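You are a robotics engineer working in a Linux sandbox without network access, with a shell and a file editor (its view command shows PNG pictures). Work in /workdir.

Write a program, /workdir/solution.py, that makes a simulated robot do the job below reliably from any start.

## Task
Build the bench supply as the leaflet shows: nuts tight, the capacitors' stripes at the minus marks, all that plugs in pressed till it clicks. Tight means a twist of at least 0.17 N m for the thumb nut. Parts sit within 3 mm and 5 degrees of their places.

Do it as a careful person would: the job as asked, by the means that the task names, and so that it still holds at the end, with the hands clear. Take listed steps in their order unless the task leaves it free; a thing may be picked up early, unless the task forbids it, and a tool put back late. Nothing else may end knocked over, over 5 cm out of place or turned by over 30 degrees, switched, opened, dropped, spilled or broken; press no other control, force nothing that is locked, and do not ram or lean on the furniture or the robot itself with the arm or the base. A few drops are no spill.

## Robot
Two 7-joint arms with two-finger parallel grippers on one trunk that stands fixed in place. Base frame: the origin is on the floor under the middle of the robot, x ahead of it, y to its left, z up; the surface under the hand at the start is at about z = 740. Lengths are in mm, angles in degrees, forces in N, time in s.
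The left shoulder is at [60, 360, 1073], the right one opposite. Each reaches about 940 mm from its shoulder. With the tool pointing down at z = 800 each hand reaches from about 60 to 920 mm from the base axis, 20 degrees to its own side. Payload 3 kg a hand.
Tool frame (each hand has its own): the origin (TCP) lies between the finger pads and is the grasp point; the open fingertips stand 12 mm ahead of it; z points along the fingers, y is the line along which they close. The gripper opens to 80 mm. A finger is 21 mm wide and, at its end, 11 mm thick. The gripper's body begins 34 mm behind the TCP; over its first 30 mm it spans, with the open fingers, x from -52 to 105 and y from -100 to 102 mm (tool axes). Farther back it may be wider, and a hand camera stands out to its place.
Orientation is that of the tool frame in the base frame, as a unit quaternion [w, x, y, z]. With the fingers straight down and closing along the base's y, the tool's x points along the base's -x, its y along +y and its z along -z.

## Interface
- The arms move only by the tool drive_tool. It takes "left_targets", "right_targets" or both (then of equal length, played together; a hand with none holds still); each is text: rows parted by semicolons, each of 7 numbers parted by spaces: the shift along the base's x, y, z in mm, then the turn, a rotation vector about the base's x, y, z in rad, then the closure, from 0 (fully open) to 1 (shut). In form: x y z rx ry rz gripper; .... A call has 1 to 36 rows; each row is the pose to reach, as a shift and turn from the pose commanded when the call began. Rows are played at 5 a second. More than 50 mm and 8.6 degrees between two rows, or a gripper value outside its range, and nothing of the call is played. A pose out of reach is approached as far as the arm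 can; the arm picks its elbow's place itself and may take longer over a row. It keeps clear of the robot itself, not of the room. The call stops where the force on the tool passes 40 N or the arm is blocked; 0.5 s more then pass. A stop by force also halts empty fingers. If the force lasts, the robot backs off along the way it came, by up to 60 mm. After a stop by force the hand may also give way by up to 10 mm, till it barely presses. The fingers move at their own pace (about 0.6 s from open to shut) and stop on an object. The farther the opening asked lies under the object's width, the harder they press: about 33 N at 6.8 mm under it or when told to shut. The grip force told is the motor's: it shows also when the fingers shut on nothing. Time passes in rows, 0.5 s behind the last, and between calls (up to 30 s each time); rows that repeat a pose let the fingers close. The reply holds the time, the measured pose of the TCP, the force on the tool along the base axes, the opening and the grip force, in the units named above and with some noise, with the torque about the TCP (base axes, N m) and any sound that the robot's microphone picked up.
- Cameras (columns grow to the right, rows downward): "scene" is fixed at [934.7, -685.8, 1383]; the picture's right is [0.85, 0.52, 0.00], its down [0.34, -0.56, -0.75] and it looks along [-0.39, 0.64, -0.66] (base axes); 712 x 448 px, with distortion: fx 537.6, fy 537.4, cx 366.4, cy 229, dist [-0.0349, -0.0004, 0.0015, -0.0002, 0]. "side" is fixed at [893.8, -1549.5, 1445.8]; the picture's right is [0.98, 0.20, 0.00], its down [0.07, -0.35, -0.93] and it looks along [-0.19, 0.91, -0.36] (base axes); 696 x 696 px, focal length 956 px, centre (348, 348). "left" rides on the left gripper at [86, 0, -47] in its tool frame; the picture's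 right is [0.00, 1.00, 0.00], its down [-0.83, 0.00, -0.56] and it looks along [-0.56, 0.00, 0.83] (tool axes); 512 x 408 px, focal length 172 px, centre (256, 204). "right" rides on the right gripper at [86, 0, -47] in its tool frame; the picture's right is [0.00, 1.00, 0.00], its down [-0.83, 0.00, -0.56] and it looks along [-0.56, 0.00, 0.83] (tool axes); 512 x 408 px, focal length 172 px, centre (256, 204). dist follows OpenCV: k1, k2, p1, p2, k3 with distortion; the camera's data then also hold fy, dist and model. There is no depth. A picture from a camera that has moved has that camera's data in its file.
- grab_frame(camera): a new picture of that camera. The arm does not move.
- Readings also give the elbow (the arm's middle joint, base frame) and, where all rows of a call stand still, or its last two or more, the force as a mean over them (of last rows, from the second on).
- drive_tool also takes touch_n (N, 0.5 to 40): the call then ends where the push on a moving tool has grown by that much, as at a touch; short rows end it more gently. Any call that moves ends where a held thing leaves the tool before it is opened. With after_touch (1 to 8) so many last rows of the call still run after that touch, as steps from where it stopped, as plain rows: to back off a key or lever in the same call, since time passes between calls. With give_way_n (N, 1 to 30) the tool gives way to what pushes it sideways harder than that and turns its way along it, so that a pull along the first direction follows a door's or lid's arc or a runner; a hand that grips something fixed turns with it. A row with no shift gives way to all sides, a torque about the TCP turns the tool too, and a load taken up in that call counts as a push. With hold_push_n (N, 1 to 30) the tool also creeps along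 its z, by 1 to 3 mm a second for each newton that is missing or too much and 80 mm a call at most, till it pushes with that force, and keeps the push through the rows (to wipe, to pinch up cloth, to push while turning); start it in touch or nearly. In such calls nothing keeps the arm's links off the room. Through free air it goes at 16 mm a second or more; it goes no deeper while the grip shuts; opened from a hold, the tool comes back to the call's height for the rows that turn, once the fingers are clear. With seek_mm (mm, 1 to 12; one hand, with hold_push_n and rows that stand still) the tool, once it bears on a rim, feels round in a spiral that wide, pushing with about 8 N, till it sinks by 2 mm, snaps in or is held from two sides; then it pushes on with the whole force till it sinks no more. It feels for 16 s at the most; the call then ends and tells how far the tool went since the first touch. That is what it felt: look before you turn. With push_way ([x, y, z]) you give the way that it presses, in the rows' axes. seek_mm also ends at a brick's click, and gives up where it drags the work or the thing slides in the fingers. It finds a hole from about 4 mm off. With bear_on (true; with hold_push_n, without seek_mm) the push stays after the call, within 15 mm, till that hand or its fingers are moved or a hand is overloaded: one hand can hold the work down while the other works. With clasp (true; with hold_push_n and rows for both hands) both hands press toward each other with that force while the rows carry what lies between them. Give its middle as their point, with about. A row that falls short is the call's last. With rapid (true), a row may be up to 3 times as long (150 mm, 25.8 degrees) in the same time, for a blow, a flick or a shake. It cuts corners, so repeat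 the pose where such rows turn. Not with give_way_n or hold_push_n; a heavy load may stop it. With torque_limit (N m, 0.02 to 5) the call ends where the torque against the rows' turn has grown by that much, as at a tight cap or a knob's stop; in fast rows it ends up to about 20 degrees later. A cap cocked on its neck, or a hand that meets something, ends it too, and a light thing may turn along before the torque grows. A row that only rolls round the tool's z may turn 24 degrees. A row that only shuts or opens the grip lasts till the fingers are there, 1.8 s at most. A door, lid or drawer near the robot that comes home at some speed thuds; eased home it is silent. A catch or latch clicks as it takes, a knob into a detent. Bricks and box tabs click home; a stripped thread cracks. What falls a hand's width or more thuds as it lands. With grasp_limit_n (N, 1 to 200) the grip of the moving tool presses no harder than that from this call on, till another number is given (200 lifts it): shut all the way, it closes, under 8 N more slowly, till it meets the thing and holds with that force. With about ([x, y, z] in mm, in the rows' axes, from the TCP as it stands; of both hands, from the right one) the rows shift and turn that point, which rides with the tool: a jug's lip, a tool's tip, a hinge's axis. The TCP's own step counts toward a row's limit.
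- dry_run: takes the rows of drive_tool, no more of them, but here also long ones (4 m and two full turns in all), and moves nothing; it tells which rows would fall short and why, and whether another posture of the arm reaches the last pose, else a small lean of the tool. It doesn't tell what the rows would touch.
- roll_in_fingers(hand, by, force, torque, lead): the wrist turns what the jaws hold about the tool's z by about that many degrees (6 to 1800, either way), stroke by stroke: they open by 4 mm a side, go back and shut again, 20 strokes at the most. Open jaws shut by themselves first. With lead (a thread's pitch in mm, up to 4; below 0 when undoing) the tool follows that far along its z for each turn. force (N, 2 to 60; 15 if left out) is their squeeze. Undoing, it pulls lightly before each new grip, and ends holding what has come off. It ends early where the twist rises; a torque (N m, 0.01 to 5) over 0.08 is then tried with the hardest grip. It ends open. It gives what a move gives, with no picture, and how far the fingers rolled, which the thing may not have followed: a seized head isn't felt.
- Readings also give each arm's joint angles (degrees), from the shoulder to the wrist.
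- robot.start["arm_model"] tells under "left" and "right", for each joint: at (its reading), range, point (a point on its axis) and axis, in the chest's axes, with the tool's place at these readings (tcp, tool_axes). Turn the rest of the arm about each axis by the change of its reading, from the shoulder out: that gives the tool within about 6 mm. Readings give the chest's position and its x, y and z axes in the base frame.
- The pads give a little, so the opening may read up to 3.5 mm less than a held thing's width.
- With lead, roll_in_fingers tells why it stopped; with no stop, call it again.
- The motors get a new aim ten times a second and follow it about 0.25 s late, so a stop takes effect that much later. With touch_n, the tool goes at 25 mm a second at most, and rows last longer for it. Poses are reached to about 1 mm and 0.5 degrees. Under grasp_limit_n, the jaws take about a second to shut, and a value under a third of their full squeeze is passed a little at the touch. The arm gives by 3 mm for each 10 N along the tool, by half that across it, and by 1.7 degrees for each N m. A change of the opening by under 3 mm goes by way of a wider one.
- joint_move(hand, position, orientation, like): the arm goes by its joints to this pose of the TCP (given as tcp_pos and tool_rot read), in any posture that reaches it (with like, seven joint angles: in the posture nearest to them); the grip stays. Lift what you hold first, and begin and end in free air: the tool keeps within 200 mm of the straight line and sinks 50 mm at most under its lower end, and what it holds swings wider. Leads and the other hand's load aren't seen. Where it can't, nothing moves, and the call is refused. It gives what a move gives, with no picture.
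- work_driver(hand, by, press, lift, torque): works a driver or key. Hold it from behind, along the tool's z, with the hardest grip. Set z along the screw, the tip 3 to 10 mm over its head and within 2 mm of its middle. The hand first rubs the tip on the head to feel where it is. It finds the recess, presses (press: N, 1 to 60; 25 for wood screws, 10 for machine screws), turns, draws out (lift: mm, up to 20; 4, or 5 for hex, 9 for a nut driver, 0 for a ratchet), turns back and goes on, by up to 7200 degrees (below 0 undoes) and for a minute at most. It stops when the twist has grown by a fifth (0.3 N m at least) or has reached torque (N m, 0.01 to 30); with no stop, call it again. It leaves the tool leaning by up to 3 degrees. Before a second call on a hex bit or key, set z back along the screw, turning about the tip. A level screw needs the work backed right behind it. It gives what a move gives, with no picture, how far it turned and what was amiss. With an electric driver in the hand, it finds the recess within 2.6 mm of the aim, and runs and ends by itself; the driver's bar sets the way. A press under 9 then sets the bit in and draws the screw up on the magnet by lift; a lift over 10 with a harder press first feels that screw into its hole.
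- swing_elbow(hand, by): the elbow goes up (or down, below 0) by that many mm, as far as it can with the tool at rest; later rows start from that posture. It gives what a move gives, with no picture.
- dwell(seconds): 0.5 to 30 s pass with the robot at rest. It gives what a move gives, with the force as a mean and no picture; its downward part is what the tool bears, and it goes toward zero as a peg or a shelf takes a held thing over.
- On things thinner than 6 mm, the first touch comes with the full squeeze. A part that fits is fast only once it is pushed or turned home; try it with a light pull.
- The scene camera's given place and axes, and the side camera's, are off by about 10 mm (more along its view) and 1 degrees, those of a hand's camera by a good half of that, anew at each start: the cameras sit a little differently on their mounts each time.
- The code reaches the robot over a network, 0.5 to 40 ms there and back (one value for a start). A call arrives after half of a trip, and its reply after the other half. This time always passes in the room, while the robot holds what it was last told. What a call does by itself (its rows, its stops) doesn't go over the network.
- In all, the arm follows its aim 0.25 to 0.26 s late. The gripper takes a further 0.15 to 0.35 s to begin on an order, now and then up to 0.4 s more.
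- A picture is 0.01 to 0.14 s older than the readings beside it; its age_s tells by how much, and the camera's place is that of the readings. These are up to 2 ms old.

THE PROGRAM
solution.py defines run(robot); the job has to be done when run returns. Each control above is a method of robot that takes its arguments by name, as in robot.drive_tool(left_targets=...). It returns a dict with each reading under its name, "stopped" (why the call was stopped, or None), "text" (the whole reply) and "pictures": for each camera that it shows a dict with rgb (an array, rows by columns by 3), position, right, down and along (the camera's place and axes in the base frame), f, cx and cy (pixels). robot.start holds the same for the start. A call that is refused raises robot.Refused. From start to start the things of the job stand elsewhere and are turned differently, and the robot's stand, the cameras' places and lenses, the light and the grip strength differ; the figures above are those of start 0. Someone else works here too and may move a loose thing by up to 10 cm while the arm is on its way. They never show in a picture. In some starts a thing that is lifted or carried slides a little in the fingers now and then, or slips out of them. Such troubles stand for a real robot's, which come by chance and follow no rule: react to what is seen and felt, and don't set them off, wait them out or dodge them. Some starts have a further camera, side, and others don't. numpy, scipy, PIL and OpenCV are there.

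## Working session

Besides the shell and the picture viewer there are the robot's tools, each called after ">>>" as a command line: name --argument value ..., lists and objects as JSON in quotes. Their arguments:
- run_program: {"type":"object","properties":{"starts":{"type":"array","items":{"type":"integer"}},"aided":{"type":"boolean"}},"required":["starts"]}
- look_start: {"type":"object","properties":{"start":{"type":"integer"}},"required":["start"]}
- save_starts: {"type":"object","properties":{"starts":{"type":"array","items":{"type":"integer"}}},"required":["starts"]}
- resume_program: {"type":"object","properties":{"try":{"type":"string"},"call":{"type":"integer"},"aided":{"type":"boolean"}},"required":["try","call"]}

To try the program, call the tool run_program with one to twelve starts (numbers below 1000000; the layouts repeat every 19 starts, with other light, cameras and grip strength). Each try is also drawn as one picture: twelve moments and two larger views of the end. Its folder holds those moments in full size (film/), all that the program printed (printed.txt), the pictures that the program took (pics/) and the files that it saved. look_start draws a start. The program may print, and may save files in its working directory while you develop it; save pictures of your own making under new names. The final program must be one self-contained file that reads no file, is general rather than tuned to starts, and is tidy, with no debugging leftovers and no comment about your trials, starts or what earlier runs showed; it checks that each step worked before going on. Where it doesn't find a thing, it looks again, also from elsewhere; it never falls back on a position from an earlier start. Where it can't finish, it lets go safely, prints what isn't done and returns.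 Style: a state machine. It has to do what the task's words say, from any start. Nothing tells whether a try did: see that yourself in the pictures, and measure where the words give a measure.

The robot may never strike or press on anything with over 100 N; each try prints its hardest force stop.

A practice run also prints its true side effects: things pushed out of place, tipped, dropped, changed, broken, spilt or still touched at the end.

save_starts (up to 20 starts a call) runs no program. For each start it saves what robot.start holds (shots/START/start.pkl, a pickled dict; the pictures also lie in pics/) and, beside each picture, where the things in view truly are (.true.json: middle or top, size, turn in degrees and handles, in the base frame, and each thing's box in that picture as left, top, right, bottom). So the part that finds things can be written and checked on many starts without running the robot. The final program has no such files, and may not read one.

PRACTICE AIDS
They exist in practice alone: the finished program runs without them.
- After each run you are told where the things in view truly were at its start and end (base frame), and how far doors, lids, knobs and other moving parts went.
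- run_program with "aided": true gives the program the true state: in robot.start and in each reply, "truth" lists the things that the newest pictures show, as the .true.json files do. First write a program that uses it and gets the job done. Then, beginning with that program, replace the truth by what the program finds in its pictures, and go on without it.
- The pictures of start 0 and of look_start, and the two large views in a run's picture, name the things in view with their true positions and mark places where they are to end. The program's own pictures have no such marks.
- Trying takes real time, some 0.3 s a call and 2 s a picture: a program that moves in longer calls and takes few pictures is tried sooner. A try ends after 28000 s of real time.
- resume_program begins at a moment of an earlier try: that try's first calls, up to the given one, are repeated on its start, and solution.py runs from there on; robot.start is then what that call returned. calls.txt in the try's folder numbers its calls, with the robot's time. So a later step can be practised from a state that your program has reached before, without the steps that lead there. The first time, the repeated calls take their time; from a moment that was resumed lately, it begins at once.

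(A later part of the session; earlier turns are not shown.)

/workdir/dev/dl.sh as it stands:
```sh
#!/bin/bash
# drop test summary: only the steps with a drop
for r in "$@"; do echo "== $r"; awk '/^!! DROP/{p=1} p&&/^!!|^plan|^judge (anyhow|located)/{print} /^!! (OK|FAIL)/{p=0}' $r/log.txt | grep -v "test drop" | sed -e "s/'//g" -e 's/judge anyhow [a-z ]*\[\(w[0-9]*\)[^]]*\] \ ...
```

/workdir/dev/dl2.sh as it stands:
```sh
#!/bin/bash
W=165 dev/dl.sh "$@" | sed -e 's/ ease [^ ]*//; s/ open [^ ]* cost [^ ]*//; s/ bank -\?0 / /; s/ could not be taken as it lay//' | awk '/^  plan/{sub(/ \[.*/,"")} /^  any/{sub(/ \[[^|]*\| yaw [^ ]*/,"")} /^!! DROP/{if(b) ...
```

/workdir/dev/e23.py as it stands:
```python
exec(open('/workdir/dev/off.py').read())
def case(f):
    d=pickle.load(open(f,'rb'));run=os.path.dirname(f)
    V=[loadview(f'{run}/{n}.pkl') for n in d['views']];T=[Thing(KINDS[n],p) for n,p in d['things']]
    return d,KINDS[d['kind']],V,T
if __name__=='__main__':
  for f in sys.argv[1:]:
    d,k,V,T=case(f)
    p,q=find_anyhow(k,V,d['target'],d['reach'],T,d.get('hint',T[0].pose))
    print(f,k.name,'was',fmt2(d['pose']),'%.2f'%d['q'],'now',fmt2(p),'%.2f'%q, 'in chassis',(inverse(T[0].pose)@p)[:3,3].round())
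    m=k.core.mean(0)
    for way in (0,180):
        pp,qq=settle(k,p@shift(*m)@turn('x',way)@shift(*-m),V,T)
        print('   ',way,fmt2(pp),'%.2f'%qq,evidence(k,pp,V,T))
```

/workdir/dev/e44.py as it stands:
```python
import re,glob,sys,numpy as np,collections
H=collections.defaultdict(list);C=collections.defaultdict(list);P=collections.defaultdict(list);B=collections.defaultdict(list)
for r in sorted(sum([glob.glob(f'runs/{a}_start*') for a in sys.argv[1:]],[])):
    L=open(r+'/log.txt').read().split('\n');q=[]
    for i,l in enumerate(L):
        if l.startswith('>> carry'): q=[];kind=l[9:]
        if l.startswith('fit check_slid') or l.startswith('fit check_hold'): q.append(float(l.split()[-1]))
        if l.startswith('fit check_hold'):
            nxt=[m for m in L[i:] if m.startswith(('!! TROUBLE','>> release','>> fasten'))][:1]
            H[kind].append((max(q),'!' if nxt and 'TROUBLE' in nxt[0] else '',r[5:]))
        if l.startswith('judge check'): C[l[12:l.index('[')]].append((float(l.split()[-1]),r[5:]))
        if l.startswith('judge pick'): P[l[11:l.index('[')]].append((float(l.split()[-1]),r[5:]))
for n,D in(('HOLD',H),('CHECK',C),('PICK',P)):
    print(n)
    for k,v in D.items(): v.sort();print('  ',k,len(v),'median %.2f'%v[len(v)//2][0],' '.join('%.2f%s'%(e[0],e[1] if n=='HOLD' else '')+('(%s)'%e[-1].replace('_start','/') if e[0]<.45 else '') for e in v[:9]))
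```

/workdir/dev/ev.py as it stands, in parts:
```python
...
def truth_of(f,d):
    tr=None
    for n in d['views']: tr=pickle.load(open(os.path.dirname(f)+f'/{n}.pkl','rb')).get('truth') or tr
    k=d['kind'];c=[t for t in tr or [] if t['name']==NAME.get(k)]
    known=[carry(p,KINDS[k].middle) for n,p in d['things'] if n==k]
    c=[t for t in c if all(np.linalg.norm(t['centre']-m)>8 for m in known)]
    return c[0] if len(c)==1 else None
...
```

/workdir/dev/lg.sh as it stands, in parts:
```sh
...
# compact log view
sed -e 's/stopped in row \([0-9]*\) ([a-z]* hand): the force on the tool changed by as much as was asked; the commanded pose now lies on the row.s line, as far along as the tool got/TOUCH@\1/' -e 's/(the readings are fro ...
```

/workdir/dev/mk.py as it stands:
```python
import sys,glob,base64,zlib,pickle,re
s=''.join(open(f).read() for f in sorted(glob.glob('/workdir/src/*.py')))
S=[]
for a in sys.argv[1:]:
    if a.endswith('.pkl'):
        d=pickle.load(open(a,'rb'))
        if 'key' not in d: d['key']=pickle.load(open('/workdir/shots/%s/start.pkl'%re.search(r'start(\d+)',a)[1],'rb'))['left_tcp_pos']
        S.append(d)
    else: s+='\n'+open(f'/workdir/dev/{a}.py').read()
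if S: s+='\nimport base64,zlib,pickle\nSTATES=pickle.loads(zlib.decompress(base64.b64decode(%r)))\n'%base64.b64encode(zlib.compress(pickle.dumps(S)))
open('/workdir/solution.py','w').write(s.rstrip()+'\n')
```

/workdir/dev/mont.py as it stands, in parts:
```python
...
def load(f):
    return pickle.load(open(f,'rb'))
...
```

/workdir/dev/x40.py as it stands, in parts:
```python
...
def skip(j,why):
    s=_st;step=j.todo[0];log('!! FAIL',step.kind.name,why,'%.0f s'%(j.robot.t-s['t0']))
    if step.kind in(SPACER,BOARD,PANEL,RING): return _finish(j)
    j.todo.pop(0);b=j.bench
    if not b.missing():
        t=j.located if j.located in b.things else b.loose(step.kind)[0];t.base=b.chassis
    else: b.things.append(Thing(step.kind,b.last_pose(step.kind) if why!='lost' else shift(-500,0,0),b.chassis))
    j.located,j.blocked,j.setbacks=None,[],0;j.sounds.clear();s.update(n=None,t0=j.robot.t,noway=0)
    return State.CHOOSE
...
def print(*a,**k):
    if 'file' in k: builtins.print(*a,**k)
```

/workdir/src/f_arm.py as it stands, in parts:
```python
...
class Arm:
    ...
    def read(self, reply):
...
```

```bash
cd /workdir; python3 dev/mk.py; for s in 224 225 226 227; do echo == $s; grep -E '^!! (OK|FAIL|CAP)' runs/036_start$s/log.txt | sed 's/^!! //; s/setbacks //' | tr '\n' ';'; echo; done; bash dev/dl2.sh runs/036_start225 | cut -c1-150 | head -120
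```

```text
== 224
OK clamp disc 96 s 1;OK thumb nut 210 s 3;OK capacitor 311 s 5;OK capacitor 544 s 8;OK rectifier 156 s 2;OK fuse carrier 460 s 4;OK heat sink 82 s 1;OK fan 262 s 3;OK panel 83 s 1;OK meter 98 s 1;OK red knob 205 s 3;OK blue knob 68 s 1;
== 225
OK clamp disc 91 s 1;OK thumb nut 72 s 1;FAIL capacitor lost 160 s;FAIL rectifier lost 162 s;FAIL fuse carrier lost 415 s;OK heat sink 238 s 3;OK fan 182 s 3;OK panel 81 s 1;OK meter 78 s 1;OK red knob 74 s 1;FAIL blue knob time 542 s;
== 226
OK clamp disc 133 s 2;OK rectifier 355 s 6;OK fuse carrier 528 s 6;OK heat sink 166 s 2;OK fan 234 s 3;FAIL panel time 527 s;
== 227
OK thumb nut 134 s 2;OK capacitor 303 s 4;OK relay 307 s 4;OK rectifier 360 s 3;FAIL fuse carrier time 563 s;FAIL heat sink lost 202 s;OK fan 73 s 1;OK meter 188 s 4;OK red knob 84 s 10;OK blue knob 73 s 1;
== runs/036_start225
!! OK clamp disc 91 s setbacks 1
!! OK thumb nut 72 s setbacks 1
!! DROP capacitor row 9 at [ 583. -126.  807.]
  any w065 90 tilt 48.9] [ 617. -157.  765.] 0.48
  any w069 30 tilt 49.5] [ 617. -157.  765.] 0.47
  any w073 90 tilt 50.2] [ 617. -153.  768.] 0.25
  any w077 90 tilt 49.2] [ 617. -157.  765.] 0.39
  any w081 30 tilt 49.0] [ 617. -156.  765.] 0.44
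  any w085 90 tilt 127.3] [ 612. -152.  769.] 0.43
  any w089 30 tilt 49.2] [ 617. -157.  765.] 0.49
!! FAIL capacitor lost 160 s
!! DROP rectifier row 10 at [513. -55. 833.]
  any w096 90 tilt 34.2] [590. -27. 781.] 0.27
  any w100 90 tilt 61.0] [577.  54. 761.] 0.43
  any w104 30 tilt 74.3] [550.  38. 796.] 0.37
  any w108 90 tilt 124.1] [663. -66. 765.] 0.37
  any w112 30 tilt 73.6] [659. -65. 763.] 0.32
  any w116 90 tilt 52.4] [464. -70. 755.] 0.32
  any w120 30 tilt 100.7] [460. -59. 772.] 0.29
!! FAIL rectifier lost 162 s
!! DROP fuse carrier row 4 at [ 691. -120.  816.]
  any w125 90 tilt 180.0] [ 719. -163.  760.] 0.46
  any w129 30 tilt 180.0] [ 719. -162.  760.] 0.53
  plan REST right score -0.79 w 16 z -4 lean 0->-39 yaw 126->30
  any w134 90 tilt 80.9] [431. 110. 747.] 0.54
  any w138 30 tilt 80.9] [431. 110. 747.] 0.48
  any w142 90 tilt 80.9] [433. 109. 747.] 0.61
  any w146 30 tilt 80.9] [432. 109. 746.] 0.55
  plan REST right score 0.19 w 16 z 7 lean 25->-53 yaw 27->90
  any w151 90 tilt 180.0] [413.  51. 760.] 0.48
  any w155 30 tilt 180.0] [413.  51. 760.] 0.48
  any w159 90 tilt 154.3] [411.  57. 760.] 0.56
  any w163 30 tilt 180.0] [413.  51. 760.] 0.49
  any w167 90 tilt 180.0] [413.  51. 760.] 0.70
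  any w171 30 tilt 180.0] [412.  51. 760.] 0.44
  any w175 90 tilt 180.0] [412.  51. 760.] 0.56
  any w179 30 tilt 180.0] [413.  51. 760.] 0.46
!! FAIL fuse carrier lost 415 s
!! DROP heat sink row 8 at [670. -91. 798.]
  any w184 90 tilt 90.0] [ 685. -173.  763.] 0.38
  any w188 30 tilt 86.7] [ 671. -168.  773.] 0.62
  plan REST right score 0.52 w 30 z 13 lean 15->-30 bank 5 yaw 46->0
  any w193 90 tilt 90.0] [442. 136. 755.] 0.80
  any w197 30 tilt 90.0] [442. 136. 755.] 0.72
  plan REST right score 0.53 w 50 z 30 lean -39->25 yaw 90->90
  any w202 90 tilt 27.6] [413. 100. 764.] 0.76
  plan PLUG right score 0.95 w 50 z 38 lean -0->28 yaw 90->136
!! OK heat sink 238 s setbacks 3
!! DROP fan row 9 at [ 890. -324.  760.]
  any w208 90 tilt 90.0] [ 858. -311.  746.] 0.80
  plan REST right score -0.59 w 41 z 44 lean -15->-15 yaw 185->120
  any w213 90 tilt 90.0] [491. 126. 746.] 0.79
  plan REST right score 0.14 w 41 z 38 lean -46->36 yaw 121->180
  any w218 90 tilt 180.0] [418. 102. 760.] 0.77
  plan STACK right score 0.95 w 41 z 36 lean 0->0 yaw 0->136
!! OK fan 182 s setbacks 3
!! OK panel 81 s setbacks 1
!! OK meter 78 s setbacks 1
!! OK red knob 74 s setbacks 1
!! DROP blue knob row 8 at [ 634. -177.  829.]
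  any w253 90 tilt 87.7] [ 717. -175.  750.] 0.85
  any w257 30 tilt 86.0] [ 717. -175.  750.] 0.85
!! T drag(the blue knob)
  any w261 90 tilt 90.0] [ 716. -173.  750.] 0.76
!! T drag(the blue knob)
  any w265 90 tilt 90.0] [ 712. -176.  750.] 0.78
!! T drag(the blue knob)
  any w269 90 tilt 90.0] [ 710. -178.  751.] 0.73
!! T drag(the blue knob)
  any w273 90 tilt 90.0] [ 706. -179.  750.] 0.71
!! T drag(the blue knob)
  any w277 90 tilt 86.4] [ 705. -180.  750.] 0.81
!! T drag(the blue knob)
  any w281 90 tilt 86.2] [ 705. -178.  750.] 0.83
!! T drag(the blue knob)
  any w285 90 tilt 86.5] [ 702. -176.  750.] 0.83
!! T drag(the blue knob)
  any w289 90 tilt 86.6] [ 704. -176.  750.] 0.83
!! T drag(the blue knob)
  any w293 90 tilt 85.5] [ 706. -178.  750.] 0.79
!! T drag(the blue knob)
  any w297 90 tilt 90.0] [ 699. -187.  750.] 0.76
!! T drag(the blue knob)
  any w301 90 tilt 90.0] [ 702. -183.  751.] 0.68
!! T drag(the blue knob)
  any w305 90 tilt 90.0] [ 699. -184.  750.] 0.73
!! T drag(the blue knob)
!! FAIL blue knob time 542 s
```

```bash
cd /workdir; bash dev/dl2.sh runs/036_start226 runs/036_start227 | cut -c1-150 | grep -v "^!! OK" | head -130; grep -n -B3 -A3 "force" runs/036_start225/log.txt | cut -c1-260 | head -40
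```

```text
== runs/036_start226
!! DROP rectifier row 5 at [ 596. -149.  812.]
  any w059 90 tilt 90.0] [ 614. -169.  758.] 0.62
  any w063 30 tilt 90.0] [ 613. -170.  758.] 0.56
  plan REST right score -0.03 w 21 z 9 lean -15->25 yaw 129->150
  any w068 90 tilt 41.3] [406.  91. 747.] 0.48
  any w072 30 tilt 41.3] [406.  91. 747.] 0.50
  any w076 90 tilt 41.3] [407.  91. 748.] 0.48
  any w080 30 tilt 41.3] [406.  91. 747.] 0.51
  plan PLUG right score 0.85 w 21 z 19 lean 25->-16 yaw -31->-46
!! T carry(the rectifier has turned in the fingers)
  plan REST right score 0.94 w 21 z 19 lean -16->-16 yaw -46->-60
  any w086 90 tilt 41.3] [481. 115. 748.] 0.47
  any w090 30 tilt 41.3] [481. 114. 748.] 0.52
  plan PLUG right score 0.76 w 21 z 19 lean -15->-56 yaw 120->134
!! T carry(the rectifier has turned in the fingers)
  plan REST right score 0.26 w 21 z 19 lean -57->-15 yaw 134->120
  any w096 90 tilt 41.3] [402.  95. 749.] 0.54
  any w100 30 tilt 41.3] [402.  95. 749.] 0.52
  plan PLUG right score 0.91 w 21 z 19 lean 15->-26 yaw 121->134
!! DROP fuse carrier row 5 at [ 671. -105.  818.]
  any w106 90 tilt 81.2] [ 700. -135.  755.] 0.59
  any w110 30 tilt 77.8] [ 700. -134.  755.] 0.58
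!! T drag(the fuse carrier)
  any w114 90 tilt 88.5] [ 691. -135.  757.] 0.60
  any w118 30 tilt 87.0] [ 691. -135.  756.] 0.65
!! T drag(the fuse carrier)
  any w122 90 tilt 88.3] [ 676. -131.  756.] 0.59
  any w126 30 tilt 88.1] [ 675. -131.  756.] 0.65
  plan REST right score 0.06 w 16 z 10 lean 0->0 yaw -47->-30
  any w131 90 tilt 90.4] [478. 121. 747.] 0.63
  any w135 30 tilt 81.2] [478. 122. 746.] 0.46
  any w139 90 tilt 81.2] [477. 120. 746.] 0.45
  any w143 30 tilt 89.2] [478. 121. 747.] 0.59
  plan REST right score -0.02 w 16 z 7 lean -0->0 yaw 152->150
  any w148 90 tilt 81.2] [479. 121. 746.] 0.48
  any w152 30 tilt 89.2] [480. 120. 747.] 0.66
  plan REST left score -0.05 w 16 z 6 lean 0->0 yaw -28->-90
  any w157 90 tilt 81.2] [479. 121. 746.] 0.58
  any w161 30 tilt 81.2] [480. 121. 746.] 0.61
  plan PLUG right score 0.40 w 16 z 14 lean -39->42 yaw 90->141
!! DROP fan row 3 at [ 848. -144.  796.]
  any w186 90 tilt 90.0] [ 910. -211.  745.] 0.68
  any w190 30 tilt 90.0] [ 910. -211.  747.] 0.92
  plan REST right score -0.45 w 41 z 18 lean -30->-30 yaw 191->150
  any w195 90 tilt 90.0] [480. 120. 745.] 0.68
  plan REST right score -0.07 w 41 z 38 lean -46->36 yaw 150->180
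  any w200 90 tilt 90.0] [407.  97. 759.] 0.66
  plan STACK right score 0.95 w 41 z 36 lean 0->0 yaw -1->134
!! DROP panel row 8 at [ 657. -145.  781.]
  any w211 90 tilt 6.8] [ 710. -246.  779.] 0.22
  any w215 90 tilt 178.3] [720.  55. 829.] 0.30
  any w219 30 tilt 87.6] [757. 107. 814.] 0.37
  any w223 90 tilt 59.7] [696. -90. 776.] 0.64
  any w227 30 tilt 59.4] [695. -90. 776.] 0.71
!! T drag(the panel)
  any w231 90 tilt 87.6] [869.  -3. 771.] 0.45
  any w235 30 tilt 82.6] [859.  14. 813.] 0.52
  plan REST right score 0.14 w 56 z 41 lean 36->-47 bank 5 yaw 45->90
!! T pick(the fingers did not get the panel)
  any w239 90 tilt 82.7] [859.  14. 813.] 0.32
  any w243 30 tilt 86.2] [865.   7. 810.] 0.33
  any w247 90 tilt 83.4] [860.  12. 814.] 0.31
  any w251 30 tilt 83.5] [860.  12. 815.] 0.41
  any w255 90 tilt 80.7] [857.  18. 814.] 0.48
  any w259 30 tilt 82.7] [855.  18. 817.] 0.29
  any w263 90 tilt 57.8] [ 688. -103.  776.] 0.65
  any w267 30 tilt 57.7] [ 688. -103.  776.] 0.71
!! T drag(the panel)
  any w271 90 tilt 57.0] [689. -97. 777.] 0.38
  any w275 30 tilt 57.9] [ 688. -100.  776.] 0.71
!! T drag(the panel)
!! FAIL panel time 527 s
== runs/036_start227
!! DROP capacitor row 8 at [ 618. -136.  807.]
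  any w059 90 tilt 88.5] [ 678. -210.  750.] 0.77
  any w063 30 tilt 90.0] [ 673. -204.  750.] 0.73
  plan REST right score -0.39 w 22 z 10 lean -15->-15 yaw 133->-30
  any w068 90 tilt 90.0] [438. 129. 750.] 0.82
  plan REST right score -0.00 w 22 z 30 lean 31->-59 yaw -30->60
  any w073 90 tilt 90.0] [385.  94. 750.] 0.78
  plan REST right score 0.05 w 22 z 33 lean 31->-60 yaw 248->150
  any w078 90 tilt 90.0] [413. 135. 749.] 0.82
  plan PLUG right score -0.50 w 22 z 36 lean -46->44 yaw 161->-45
!! DROP relay row 7 at [580. -88. 824.]
  any w084 90 tilt 90.0] [ 626. -125.  761.] 0.72
  any w088 30 tilt 90.0] [ 626. -125.  761.] 0.82
!! T drag(the relay)
  any w092 90 tilt 90.0] [ 665. -124.  761.] 0.75
  any w096 30 tilt 90.0] [ 665. -125.  761.] 0.76
  plan REST right score 0.47 w 20 z 16 lean 36->-39 yaw 54->60
  any w101 90 tilt 90.0] [396.  62. 749.] 0.80
  plan REST left score 0.49 w 26 z 12 lean -30->25 yaw -29->30
  any w106 90 tilt 41.3] [434. 125. 752.] 0.61
  any w110 30 tilt 41.3] [433. 124. 752.] 0.64
  plan PLUG left score 0.85 w 26 z 25 lean 25->-16 yaw -148->-227
!! DROP rectifier row 9 at [543. -55. 832.]
  any w116 90 tilt 7.1] [518. -26. 776.] 0.30
  any w120 30 tilt 64.6] [505. -44. 754.] 0.34
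  any w124 90 tilt 55.6] [667. -39. 759.] 0.47
  any w128 30 tilt 97.4] [688. -29. 762.] 0.40
  any w132 90 tilt 180.0] [ 558. -167.  750.] 0.77
  any w136 30 tilt 180.0] [ 558. -167.  750.] 0.73
  plan REST left score 0.16 w 20 z -6 lean -39->25 yaw -139->-180
  any w141 90 tilt 90.0] [446. 127. 751.] 0.73
  plan REST right score 0.45 w 20 z 13 lean 31->-39 yaw -0->0
  any w146 90 tilt 41.3] [380.  66. 748.] 0.64
  any w150 30 tilt 41.3] [379.  67. 748.] 0.64
  plan PLUG right score 0.77 w 21 z 19 lean 15->-26 yaw 89->133
!! DROP fuse carrier row 9 at [633. -23. 828.]
  any w156 90 tilt 90.7] [688. -74. 757.] 0.71
  any w160 30 tilt 90.5] [688. -74. 757.] 0.70
!! T drag(the fuse carrier)
  any w164 90 tilt 90.7] [ 690. -106.  757.] 0.72
  plan REST right score 0.10 w 16 z 7 lean -15->-15 yaw -58->-30
  any w169 90 tilt 90.5] [437. 126. 748.] 0.70
  plan REST left score 0.20 w 16 z 8 lean -0->0 yaw -28->0
  any w174 90 tilt 81.2] [436. 130. 746.] 0.62
  any w178 30 tilt 81.2] [436. 130. 746.] 0.61
  plan REST right score 0.38 w 16 z 13 lean 25->-56 yaw -1->60
  any w183 90 tilt 180.0] [347.  22. 760.] 0.57
  any w187 30 tilt 180.0] [347.  23. 760.] 0.52
  plan REST right score 0.11 w 16 z -4 lean 15->-39 yaw -44->-30
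  any w192 90 tilt 81.2] [448. 122. 746.] 0.60
  any w196 30 tilt 81.2] [448. 122. 746.] 0.57
  plan PLUG right score 0.42 w 16 z 14 lean -39->42 yaw 152->141
!! T insert(the fuse carrier did not go in)
  plan PLUG right score 0.42 w 16 z 14 lean -39->42 yaw 152->141
!! T insert(the fuse carrier did not go in)
  plan RACK right score 0.82 w 16 z 14 lean 40->42 yaw 141->-58
70-      err [ 0.1 -0.5 36.9] [0.1 0.  0.2]
71-   #53 t=104 drive l n=2 last=[0.3, 0.5, -2.4] {'touch_n': 4} -> 481.7 -22.9 58.9 F[-0.1, 0.1, 0.3] M[-0.02, -0.02, 0.0] op 12.6 g 45 
72-      err [ 0.5  0.5 34.1] [0.1 0.  0.2]
73:   #54 t=108 drive l n=22 last=[-0.7, -0.0, -38.1] {'touch_n': 4} -> 480.3 -22.9 31.2 F[1.1, -0.7, 0.5] M[-0.01, 0.01, 0.02] op 12.6 g 44 stopped in row 18 (left hand): the force on the tool changed by as much as was asked; the commanded pose now lies on th
74-      err [-0.5 -0.5  6.4] [-0.  -0.3 -0.4]
75:   #55 t=111 drive l n=12 last=[0.0, 0.0, -14.4] {'touch_n': 8} -> 481.0 -22.8 25.0 F[0.7, -0.9, 1.0] M[-0.01, -0.05, 0.0] op 12.6 g 45 stopped in row 9 (left hand): the force on the tool changed by as much as was asked; the commanded pose now lies on the r
76-      err [-0.   0.   0.2] [-0.  -0.3 -0.4]
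77->> release spacer
78-   #56 t=112 drive l n=2 last=[0.0, 0.0, 0.0]  -> 480.8 -21.8 25.0 F[0.6, 1.0, 0.1] M[-0.01, 0.01, 0.0] op 26.6 g 0 
--
109-      err [-0.4  0.1 36.6] [-0.2  0.1  0.1]
110-   #70 t=132 drive l n=2 last=[0.1, -0.3, -2.1] {'touch_n': 4} -> 596.3 -133.7 58.3 F[0.1, -0.3, -0.1] M[0.02, 0.01, 0.0] op 12.5 g 45 
111-      err [-0.3  0.4 34.4] [-0.2  0.1  0.1]
112:   #71 t=137 drive l n=22 last=[-0.1, -0.5, -38.4] {'touch_n': 4} -> 596.2 -135.4 23.7 F[0.6, -0.5, 0.7] M[-0.03, 0.04, 0.03] op 12.5 g 45 stopped in row 22 (left hand): the force on the tool changed by as much as was asked; the commanded pose now lies on 
113-      err [ 0.8 -0.8 -0.2] [ 0.3 -0.   0.1]
114->> release spacer
115-   #72 t=138 drive l n=2 last=[0.0, 0.0, 0.0]  -> 596.0 -134.6 23.7 F[-0.2, -0.6, -0.5] M[-0.03, -0.03, 0.03] op 26.6 g 0 
--
148-      err [ 0.6 -0.1 63.2] [-0.1  0.1  0.2]
149-   #86 t=159 drive l n=3 last=[-0.4, 0.5, -2.7] {'touch_n': 4} -> 557.5 22.7 101.3 F[0.3, -0.9, -4.3] M[-0.03, 0.01, -0.01] op 57.2 g 45 
150-      err [ 0.1  0.6 60.1] [ 0.3 -0.2  0.2]
151:   #87 t=166 drive l n=35 last=[-0.4, -0.2, -64.1] {'touch_n': 4} -> 557.5 22.7 41.4 F[1.0, -0.5, -2.7] M[0.0, 0.01, 0.0] op 57.2 g 45 stopped in row 35 (left hand): the force on the tool changed by as much as was asked; the commanded pose now lies on the 
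152-      err [0.1 0.6 0.2] [ 0.2 -0.1  0.4]
153->> release transformer
154-   #88 t=168 drive l n=2 last=[0.0, 0.0, 0.0]  -> 557.5 22.7 41.5 F[-0.1, -0.8, 0.7] M[-0.03, -0.02, 0.01] op 70.1 g 0 
--
185-      err [ 0.8  0.5 21.8] [0.3 0.4 0. ]
186-   #102 t=187 drive l n=2 last=[-0.9, 0.3, -1.7] {'touch_n': 4} -> 464.3 -43.0 58.5 F[-0.7, -0.2, -0.9] M[0.0, 0.06, -0.01] op 19.1 g 45 
187-      err [-0.2 -0.6 19.5] [-0.4  0.2  0. ]
188:   #103 t=191 drive l n=14 last=[0.5, 0.3, -23.9] {'touch_n': 4} -> 465.1 -42.9 38.3 F[0.4, -0.5, 0.2] M[0.04, 0.04, 0.03] op 19.1 g 45 stopped in row 13 (left hand): the force on the tool changed by as much as was asked; the commanded pose now lies on the
189-      err [0.5 0.1 0.2] [-0.2 -0.4  0. ]
190->> release board
191-   #104 t=192 drive l n=2 last=[0.0, 0.0, 0.0]  -> 465.1 -42.9 38.3 F[-0.5, -0.2, 0.1] M[0.0, 0.0, 0.04] op 31.8 g 0 
--
283-      err [-0.  -0.2 20.4] [ 0.  -0.  -0.4]
284-   #160 t=319 drive l n=2 last=[0.2, 0.1, -1.9] {'touch_n': 4} -> 483.6 -25.8 59.2 F[0.5, 0.0, -1.0] M[0.02, -0.02, -0.02] op 22.4 g 44 
285-      err [ 1.2  0.2 17.4] [ 0.  -0.   0.1]
286:   #161 t=320 drive l n=13 last=[-0.9, 0.7, -21.4] {'touch_n': 4} -> 483.0 -25.1 57.6 F[-0.1, 0.5, 0.1] M[-0.01, 0.02, -0.01] op 22.4 g 46 stopped in row 5 (left hand): the force on the tool changed by as much as was asked; the commanded pose now lies on t
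287-      err [ 0.3  0.2 15.8] [ 0.  -0.   0.1]
288:   #162 t=322 drive l n=18 last=[0.0, 0.0, -23.8] {'touch_n': 8} -> 482.6 -25.1 56.5 F[-0.3, 1.0, -0.4] M[0.05, 0.02, -0.01] op 22.2 g 44 stopped in row 5 (left hand): the force on the tool changed by as much as was asked; the commanded pose now lies on th
```

```bash
cd /workdir; bash dev/dl2.sh runs/036_start227 | cut -c1-150 | grep -v "^!! OK" | tail -n +58 | head -60; grep -E "^   #" runs/036_start225/log.txt | grep -v "changed by as much" | grep -E "stopped|40 N" | cut -c1-330 | head; grep -n "40 N" runs/036_start225/calls.txt | head -3
```

```text
!! FAIL fuse carrier time 563 s
!! DROP heat sink row 6 at [ 707. -111.  788.]
  any w204 90 tilt 83.9] [ 787. -146.  772.] 0.53
  any w208 30 tilt 90.0] [ 790. -144.  764.] 0.49
  any w212 90 tilt 95.5] [ 823. -101.  776.] 0.33
  any w216 30 tilt 90.0] [ 815. -102.  783.] 0.36
  any w220 90 tilt 96.3] [669. -58. 780.] 0.42
  any w224 30 tilt 73.8] [648. -31. 784.] 0.41
  any w228 90 tilt 98.6] [ 781. -160.  792.] 0.51
  any w232 30 tilt 90.0] [ 795. -138.  771.] 0.41
!! FAIL heat sink lost 202 s
!! DROP meter row 8 at [697. -97. 813.]
  any w254 90 tilt 31.0] [ 695. -103.  805.] 0.74
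  plan REST right score 0.48 w 43 z 29 lean 15->-8 bank -21 yaw 33->0
  any w259 90 tilt 0.0] [438. 127. 753.] 0.78
  plan CLIP right score 0.92 w 43 z 30 lean 0->0 yaw -0->43
!! TROUBLE carry Slip(the part has slipped out of the fingers)
  any w263 90 tilt 0.0] [456. 111. 753.] 0.72
  any w267 30 tilt 0.0] [457. 110. 753.] 0.77
  plan CLIP right score 0.97 w 43 z 30 lean 0->0 yaw 3->43
!! DROP red knob row 2 at [776. -90. 805.]
  any w313 90 tilt 0.0] [819. -75. 748.] 0.81
  any w317 30 tilt 0.0] [819. -75. 748.] 0.77
  plan CLIP right score 0.89 w 20 z 18 lean -17->-17 yaw 199->213
   #646 t=1548 drive r n=2 last=[0.0, 0.0, 0.0] {'hold_push_n': 10, 'push_way': [0, 0, -1], 'seek_mm': 4} -> 616.6 -32.9 56.9 F[-0.6, -1.5, 1.4] M[-0.07, -0.04, -0.02] op 49.3 g 45 the right tool went since the first touch: [-2.9, 1.6, -5.1] / heard: snap / stopped in row 2 (right hand): it sank and bears again, or is held from 
   #949 t=2227 drive r n=7 last=[-7.1, -7.1, -1.3] {'touch_n': 12} -> 711.0 -178.8 32.6 F[0.6, 0.3, 0.1] M[0.03, 0.01, 0.02] op 0.4 g 0 stops so far: 1, the hardest at 40 N / stopped in row 5 (right hand): the force on the tool passed its limit at 40 N (the readings are from after the stop); the commanded pose is now the measure
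   #950 t=2229 drive r n=6 last=[0.0, 0.0, 30.0]  -> 710.5 -178.3 62.2 F[1.1, 0.8, -0.1] M[0.02, -0.02, 0.0] op 0.3 g 0 stops so far: 1, the hardest at 40 N
   #951 t=2231 drive r n=9 last=[2.9, -5.2, 5.6]  -> 713.0 -184.8 68.7 F[-0.7, 0.5, 0.5] M[0.02, 0.0, 0.01] op 79.8 g 0 stops so far: 1, the hardest at 40 N
   #953 t=2235 drive r n=18 last=[27.3, 18.7, 17.5]  -> 741.7 -165.4 85.9 F[0.8, 0.5, -0.5] M[0.01, 0.03, 0.01] op 79.8 g 0 stops so far: 1, the hardest at 40 N
   #955 t=2239 drive r n=16 last=[-34.8, 18.6, 0.3]  -> 706.5 -147.5 85.0 F[-1.1, -1.3, 1.3] M[-0.03, -0.02, -0.01] op 79.8 g 0 stops so far: 1, the hardest at 40 N
   #957 t=2243 drive r n=18 last=[-22.6, -39.1, 1.2]  -> 684.3 -184.6 88.1 F[-0.8, 0.1, 0.0] M[0.01, 0.01, -0.02] op 79.8 g 0 stops so far: 1, the hardest at 40 N
   #959 t=2256 drive r n=14 last=[26.0, 6.6, -36.0]  -> 710.2 -178.5 50.5 F[-0.2, -0.3, -0.6] M[0.02, -0.01, -0.03] op 0.1 g 34 stops so far: 1, the hardest at 40 N
   #960 t=2257 drive r n=5 last=[0.1, 0.5, -12.4] {'touch_n': 4} -> 709.8 -177.5 38.0 F[-0.6, 0.3, 0.9] M[0.0, 0.01, -0.02] op 0.1 g 33 stops so far: 1, the hardest at 40 N
   #962 t=2262 drive r n=7 last=[-7.1, -7.1, -1.3] {'touch_n': 12} -> 703.5 -184.9 32.5 F[2.0, 1.9, 2.6] M[0.05, -0.05, -0.01] op 0.1 g 33 stops so far: 1, the hardest at 40 N
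```

```bash
cd /workdir; cat dev/e24.py | head -20; export OMP_NUM_THREADS=1; OLD=1 python3 dev/e24.py runs/036_start227/any_w{204,208}.pkl runs/036_start225/any_w{253,301,069}.pkl runs/036_start226/any_w227.pkl | cut -c1-200
```

```text
exec(open('/workdir/dev/e23.py').read().split("if __name__")[0])
ims=[]
for f in sys.argv[1:]:
    d,k,V,T=case(f)
    p=d['pose'] if os.environ.get('OLD') else find_anyhow(k,V,d['target'],d['reach'],T,d.get('hint',T[0].pose))[0]
    for v in V:
        c=v.project(carry(p,k.middle));r=int(k.span*v.focal/np.linalg.norm(v.eye-carry(p,k.middle))*1.7)+4
        s=300/(2*r);M=np.array([[s,0,150-s*c[0]],[0,s,150-s*c[1]]]);im=cv2.warpAffine(v.rgb[...,::-1],M,(300,300),flags=cv2.INTER_CUBIC)
        for a in edge_pixels(v,k,p,T)[1]: cv2.circle(im,tuple((M@np.r_[a[:2],1]).round().astype(int).tolist()),1,(255,0,255),-1)
        im=im[::-1,::-1].copy();cv2.putText(im,v.name,(3,14),0,.5,(0,255,255),1);ims.append(im)
mont(ims,4,'/workdir/dev/a.png')
```

View /workdir/dev/a.png

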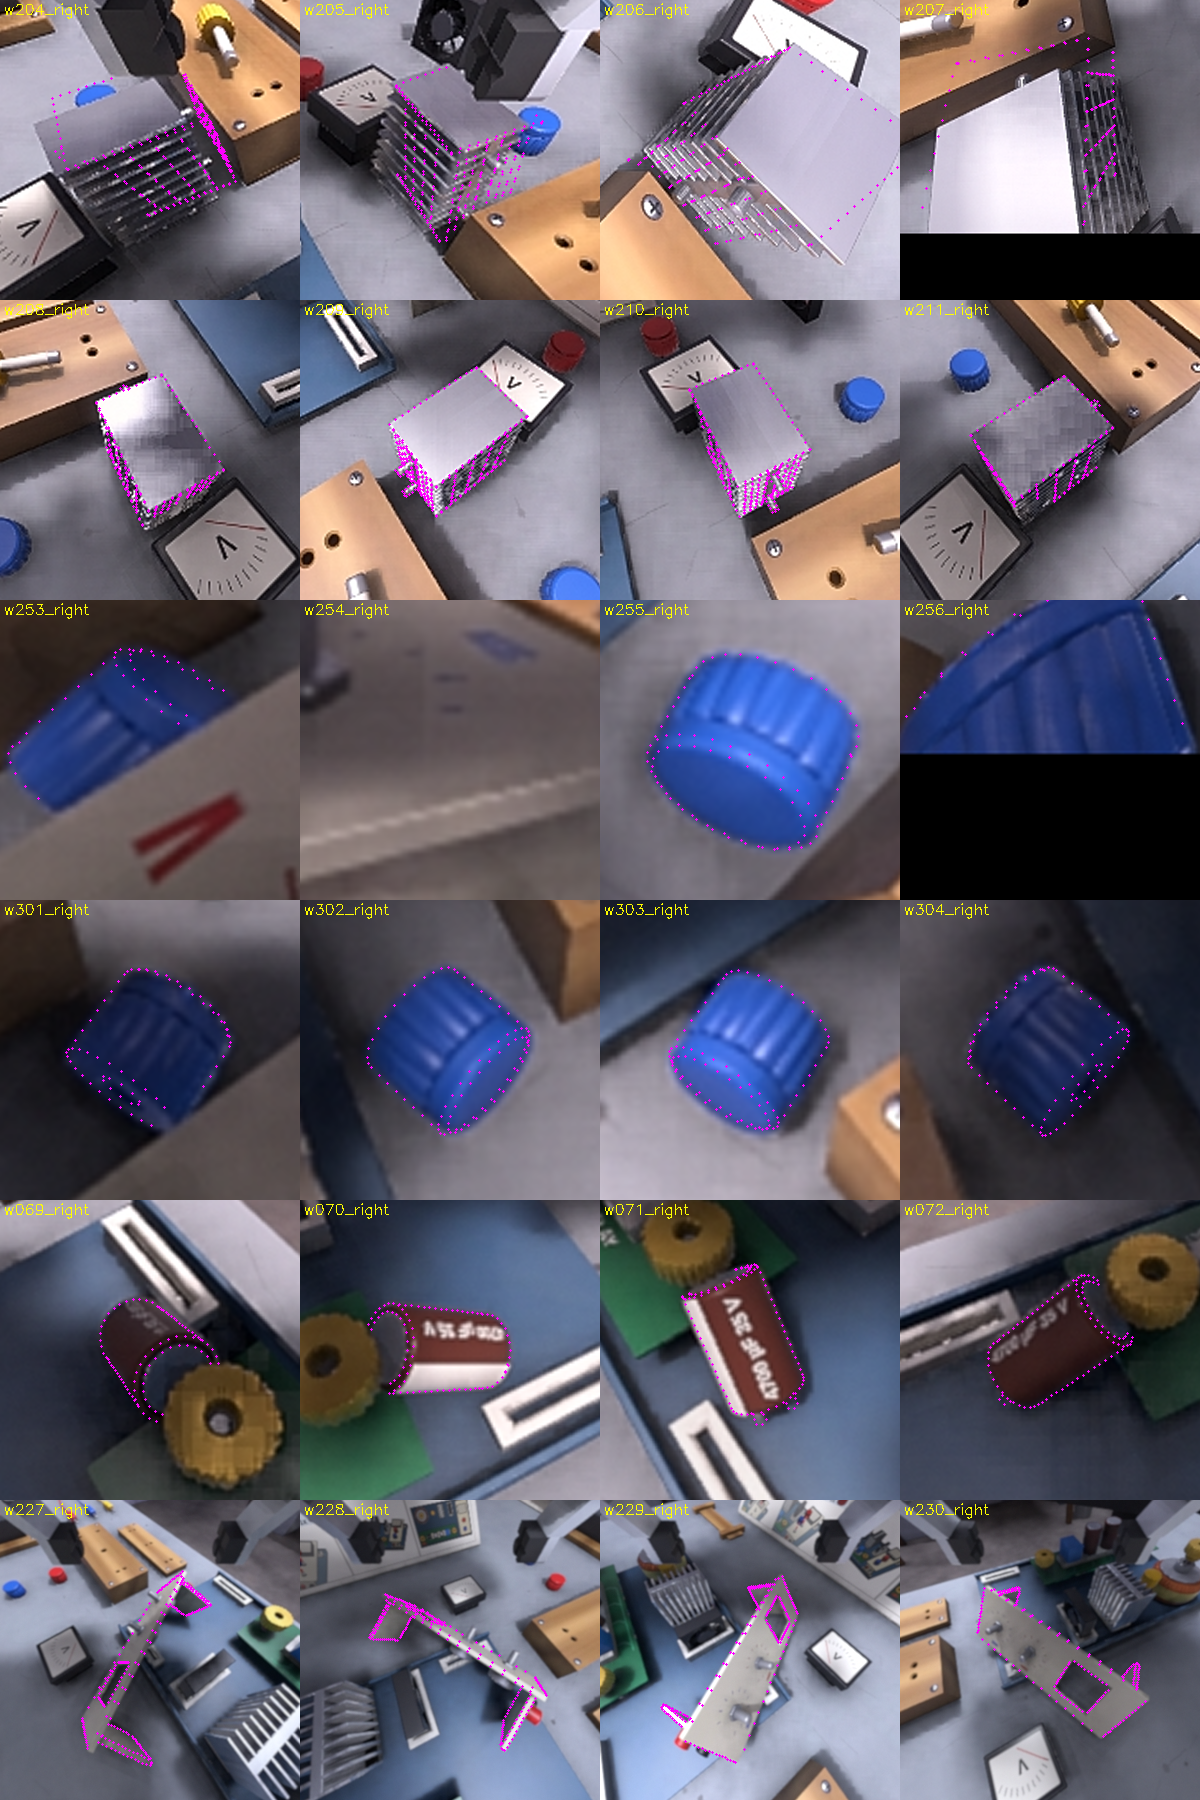

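```bash
cd /workdir; grep -A9 ">> drag blue" runs/036_start225/log.txt | grep -E "#|>>" | sed 's/stops so far[^/]*//; s/(right hand): the force on the tool//; s/the commanded pose.*//; s/M\[[^]]*\]//' | cut -c1-190 | head -42; OMP_NUM_THREADS=1 python3 dev/e31.py runs/036_start225/any_w257.pkl runs/036_start225/any_w301.pkl runs/036_start226/any_w227.pkl | cut -c1-200
```

```text
>> drag blue knob
   #906 t=2131 drive r n=10 last=[-0.3, 7.2, -14.2]  -> 717.1 -174.0 53.2 F[-0.1, -0.4, 0.6]  op 0.0 g 33 
   #907 t=2132 drive r n=6 last=[-0.8, -0.9, -15.0] {'touch_n': 4} -> 715.8 -175.6 37.5 F[-0.3, 0.4, 0.9]  op 0.0 g 33 
   #908 t=2135 drive r n=10 last=[0.0, 0.0, -12.0] {'touch_n': 4} -> 716.3 -175.9 32.2 F[1.0, 0.0, 1.4]  op 0.0 g 33 stopped in row 8  changed by as much as was asked; 
   #909 t=2137 drive r n=7 last=[7.1, 7.1, -1.3] {'touch_n': 12} -> 723.6 -169.2 36.2 F[-2.0, -2.1, 9.6]  op 0.0 g 33 
   #910 t=2138 drive r n=4 last=[0.0, 0.0, -3.0] {'touch_n': 4} -> 724.3 -168.8 36.0 F[-0.1, -0.3, 0.3]  op 0.0 g 33 stopped in row 4  changed by as much as was asked; 
   #911 t=2140 drive r n=7 last=[7.1, 7.1, -1.3] {'touch_n': 12} -> 730.1 -161.6 34.2 F[0.5, 0.5, 0.5]  op 0.0 g 32 
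   #912 t=2141 drive r n=4 last=[0.0, 0.0, -3.0] {'touch_n': 4} -> 729.9 -161.2 31.3 F[-0.7, 1.0, 1.6]  op 0.0 g 32 
   #913 t=2143 drive r n=7 last=[7.1, 7.1, -1.3] {'touch_n': 12} -> 736.8 -153.5 30.6 F[0.7, 0.5, -1.1]  op 0.0 g 32 
   #914 t=2144 drive r n=4 last=[0.0, 0.0, -3.0] {'touch_n': 4} -> 736.9 -153.6 30.2 F[0.3, -0.6, 0.7]  op 0.0 g 32 stopped in row 4  changed by as much as was asked; 
>> drag blue knob
   #931 t=2185 drive r n=13 last=[27.8, 13.0, -32.6]  -> 717.7 -171.9 52.2 F[-0.1, -0.4, -0.5]  op 0.0 g 35 
   #932 t=2186 drive r n=5 last=[-1.8, -1.0, -14.2] {'touch_n': 4} -> 714.2 -174.3 39.0 F[-0.5, 0.8, 0.7]  op 0.0 g 35 
   #933 t=2188 drive r n=10 last=[0.0, 0.0, -12.0] {'touch_n': 4} -> 714.5 -174.0 32.3 F[0.9, 0.9, 0.1]  op 0.0 g 34 stopped in row 7  changed by as much as was asked; 
   #934 t=2190 drive r n=7 last=[-7.1, -7.1, -1.3] {'touch_n': 12} -> 706.3 -180.6 32.2 F[1.5, 1.2, 1.7]  op 0.0 g 35 
   #935 t=2191 drive r n=4 last=[0.0, 0.0, -3.0] {'touch_n': 4} -> 706.5 -180.9 32.3 F[0.3, -0.1, 0.0]  op 0.0 g 35 stopped in row 3  changed by as much as was asked; 
   #936 t=2193 drive r n=7 last=[-7.1, -7.1, -1.3] {'touch_n': 12} -> 701.1 -186.3 34.9 F[1.5, 2.2, 6.0]  op 0.0 g 34 
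   #937 t=2195 drive r n=6 last=[0.0, 0.0, 30.0]  -> 699.5 -188.1 61.2 F[0.2, -0.5, -0.1]  op 0.0 g 35 
>> recover blue knob
>> drag blue knob
   #946 t=2222 drive r n=8 last=[-8.1, 25.3, -35.4]  -> 711.5 -176.2 51.0 F[-0.6, 0.1, -0.5]  op 0.3 g 34 
   #947 t=2224 drive r n=5 last=[0.6, -0.2, -13.8] {'touch_n': 4} -> 713.4 -177.3 37.3 F[-0.6, -0.3, -0.9]  op 0.3 g 35 
   #948 t=2226 drive r n=10 last=[0.0, 0.0, -12.0] {'touch_n': 4} -> 713.7 -177.2 32.4 F[0.0, -0.3, 1.7]  op 0.3 g 34 stopped in row 7  changed by as much as was asked; 
   #949 t=2227 drive r n=7 last=[-7.1, -7.1, -1.3] {'touch_n': 12} -> 711.0 -178.8 32.6 F[0.6, 0.3, 0.1]  op 0.4 g 0 / stopped in row 5  passed its limit at 40 N (the readings are from after
   #950 t=2229 drive r n=6 last=[0.0, 0.0, 30.0]  -> 710.5 -178.3 62.2 F[1.1, 0.8, -0.1]  op 0.3 g 0 
>> recover blue knob
>> choose blue knob
>> locate blue knob
>> drag blue knob
   #959 t=2256 drive r n=14 last=[26.0, 6.6, -36.0]  -> 710.2 -178.5 50.5 F[-0.2, -0.3, -0.6]  op 0.1 g 34 
   #960 t=2257 drive r n=5 last=[0.1, 0.5, -12.4] {'touch_n': 4} -> 709.8 -177.5 38.0 F[-0.6, 0.3, 0.9]  op 0.1 g 33 
   #961 t=2260 drive r n=10 last=[0.0, 0.0, -12.0] {'touch_n': 4} -> 710.2 -178.9 32.4 F[0.5, -0.2, -0.4]  op 0.1 g 33 / stopped in row 9  changed by as much as was asked; 
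   #962 t=2262 drive r n=7 last=[-7.1, -7.1, -1.3] {'touch_n': 12} -> 703.5 -184.9 32.5 F[2.0, 1.9, 2.6]  op 0.1 g 33 
   #963 t=2263 drive r n=4 last=[0.0, 0.0, -3.0] {'touch_n': 4} -> 703.5 -185.8 32.2 F[1.4, -0.2, -0.1]  op 0.1 g 33 / stopped in row 4  changed by as much as was asked; 
   #964 t=2265 drive r n=7 last=[-7.1, -7.1, -1.3] {'touch_n': 12} -> 697.5 -190.6 35.4 F[1.8, 2.8, 9.2]  op 0.1 g 33 
   #965 t=2266 drive r n=6 last=[0.0, 0.0, 30.0]  -> 696.8 -191.8 61.4 F[0.7, 0.5, 0.0]  op 0.1 g 33 
>> recover blue knob
>> drag blue knob
   #974 t=2294 drive r n=9 last=[-9.1, 28.9, -33.8]  -> 704.9 -179.6 51.3 F[-0.8, 0.1, 0.1]  op 0.1 g 31 
   #975 t=2296 drive r n=5 last=[0.9, 0.5, -13.3] {'touch_n': 4} -> 707.1 -178.8 39.2 F[-0.1, -0.9, -0.1]  op 0.1 g 31 
   #976 t=2298 drive r n=10 last=[0.0, 0.0, -12.0] {'touch_n': 4} -> 706.2 -178.6 32.4 F[0.0, 0.4, -0.6]  op 0.1 g 31 / stopped in row 7  changed by as much as was asked; 
   #977 t=2300 drive r n=7 last=[-5.0, -8.7, -1.3] {'touch_n': 12} -> 702.7 -186.2 32.5 F[0.9, 1.6, 4.3]  op 0.1 g 30 
runs/036_start225/any_w257.pkl blue knob [720.6 -167.4 9.7 | yaw 156.6 tilt 86.0] 90 grasps
   room -4.4 comfort 1.00 right [60. 15.  0.] 20.4 []
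   room -4.7 comfort 0.06 right [-120.   15.    0.] 20.4 []
   room -4.8 comfort 0.13 right [-120.   25.    0.] 20.4 []
   room -4.8 comfort 1.00 right [ 60. -15.   0.] 20.4 []
   room -4.8 comfort 0.08 right [-120.  -15.    0.] 20.4 []
   room -4.9 comfort 1.00 right [ 60. -30.   0.] 20.4 []
runs/036_start225/any_w301.pkl blue knob [704.7 -175.0 10.7 | yaw -106.2 tilt 90.0] 89 grasps
   room -5.2 comfort 0.25 right [-112.    0.   -0.] 20.4 []
   room -5.3 comfort 0.22 right [-112.    0.   -0.] 20.4 []
   room -5.3 comfort 0.62 right [-112.  -46.   -0.] 20.4 []
   room -5.4 comfort 1.00 right [68. 15. -0.] 20.4 []
   room -5.4 comfort 0.48 right [-112.  -30.   -0.] 20.4 []
   room -5.7 comfort 1.00 right [68.  0. -0.] 20.4 []
runs/036_start226/any_w227.pkl panel [672.0 -84.2 21.5 | yaw -18.5 tilt 59.4] 0 grasps
```

View /workdir/dev/a.png

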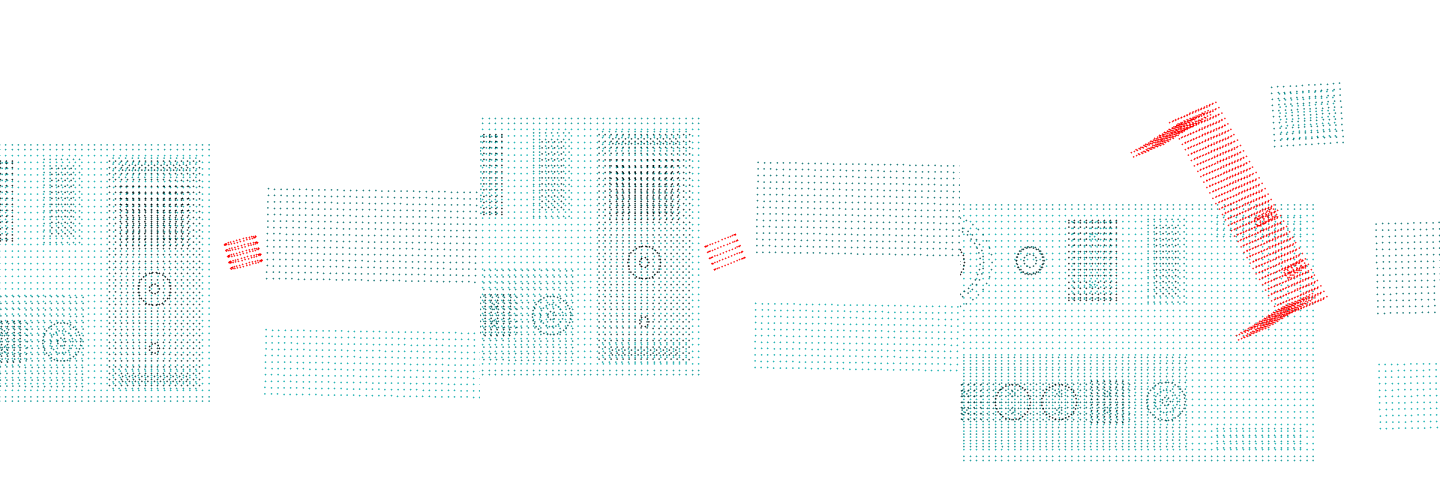

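```bash
cd /workdir; cat > /tmp/y.py <<'E'
exec(open('/workdir/dev/ev.py').read().split("if __name__")[0])
R=collections.defaultdict(list)
for f in sorted(glob.glob('runs/03[23]_*/any_*.pkl')):
    d=pickle.load(open(f,'rb'));t=truth_of(f,d)
    if t and abs(t['centre'][2]-750)<12 and not ('033_start107' in f and f[-8:]>'w105'): R[d['kind']].append(round(t.get('tilt',0)))
for k in R: print(k,sorted(R[k]))
E
python3 /tmp/y.py; grep -B7 "has turned" runs/036_start22?/log.txt | grep -E "fit|look|w[0-9]{3}" | cut -c1-170; python3 dev/e44.py 036 2>/dev/null | cut -c1-200 | head -24
```

```text
runs/036_start226/log.txt-   look w084_right
runs/036_start226/log.txt-fit check_slid rectifier [ 0.  -0.   0.2] [0. 0. 0.] 0.06
runs/036_start226/log.txt-fit check_slid rectifier [-0.   0.  -0.8] [0. 0. 0.] 0.06
runs/036_start226/log.txt-fit check_slid rectifier [0.  0.  0.6] [0. 0. 0.] 0.18
runs/036_start226/log.txt-fit check_hold rectifier [-1.7  0.   0.3] [-0.  -4.2 -0.1] 0.32
runs/036_start226/log.txt-   look w094_right
runs/036_start226/log.txt-fit check_slid rectifier [-0.1 -0.1  0.4] [0. 0. 0.] 0.14
runs/036_start226/log.txt-fit check_slid rectifier [ 0.1 -0.   0.2] [0. 0. 0.] 0.13
runs/036_start226/log.txt-fit check_slid rectifier [ 0.1 -0.   0.7] [0. 0. 0.] 0.24
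runs/036_start226/log.txt-fit check_hold rectifier [ 0.5 -0.1  0.3] [-0.   0.5  0.1] 0.20
HOLD
   spacer 8 median 0.83 0.63 0.72 0.75 0.83 0.83 0.83 0.83 0.89
   transformer 4 median 0.94 0.77 0.92 0.94 0.96
   board 4 median 0.92 0.86 0.92 0.92 0.92
   thumb nut 14 median 0.79 0.64 0.70 0.72 0.74 0.77 0.78 0.79 0.79 0.80
   capacitor 20 median 0.74 0.13(036/224) 0.23(036/224) 0.46 0.51! 0.61 0.62! 0.63 0.72 0.72
   relay 6 median 0.92 0.76 0.88 0.92 0.92 0.92 0.96
   rectifier 11 median 0.54 0.16(036/226) 0.19(036/226) 0.24!(036/226) 0.32!(036/226) 0.53 0.54 0.59 0.66 0.83
   fuse carrier 15 median 0.64 0.31(036/226) 0.40(036/225) 0.44(036/224) 0.46! 0.47 0.47 0.48! 0.64 0.65
   heat sink 6 median 0.76 0.37(036/225) 0.71 0.74 0.76 0.84 0.91
   fan 10 median 0.79 0.53 0.61 0.69 0.77 0.79 0.79 0.87 0.89 0.89
   panel 3 median 0.75 0.75 0.75 0.76
   meter 4 median 0.70 0.56 0.65 0.70 0.89
   red knob 5 median 0.70 0.45 0.70 0.70 0.77 0.87
   blue knob 2 median 0.87 0.81 0.87
   clamp disc 2 median 0.98 0.85 0.98
CHECK
PICK
   spacer  8 median 0.86 0.79 0.83 0.85 0.85 0.86 0.87 0.89 0.91
   transformer  4 median 0.79 0.67 0.74 0.79 0.81
   board  4 median 0.86 0.72 0.86 0.86 0.91
   clamp disc  4 median 0.84 0.77 0.81 0.84 0.85
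   thumb nut  12 median 0.86 0.72 0.76 0.79 0.83 0.84 0.85 0.86 0.86 0.89
   capacitor  8 median 0.83 0.63 0.70 0.71 0.75 0.83 0.87 0.91 0.91Traceback (most recent call last):
  File "/tmp/y.py", line 1, in <module>
    exec(open('/workdir/dev/ev.py').read().split("if __name__")[0])
    ~~~~^^^^^^^^^^^^^^^^^^^^^^^^^^^^^^^^^^^^^^^^^^^^^^^^^^^^^^^^^^^
  File "<string>", line 2
    exec(open('/workdir/dev/e23.py').read().split("
                                                  ^
SyntaxError: unterminated string literal (detected at line 2)
```

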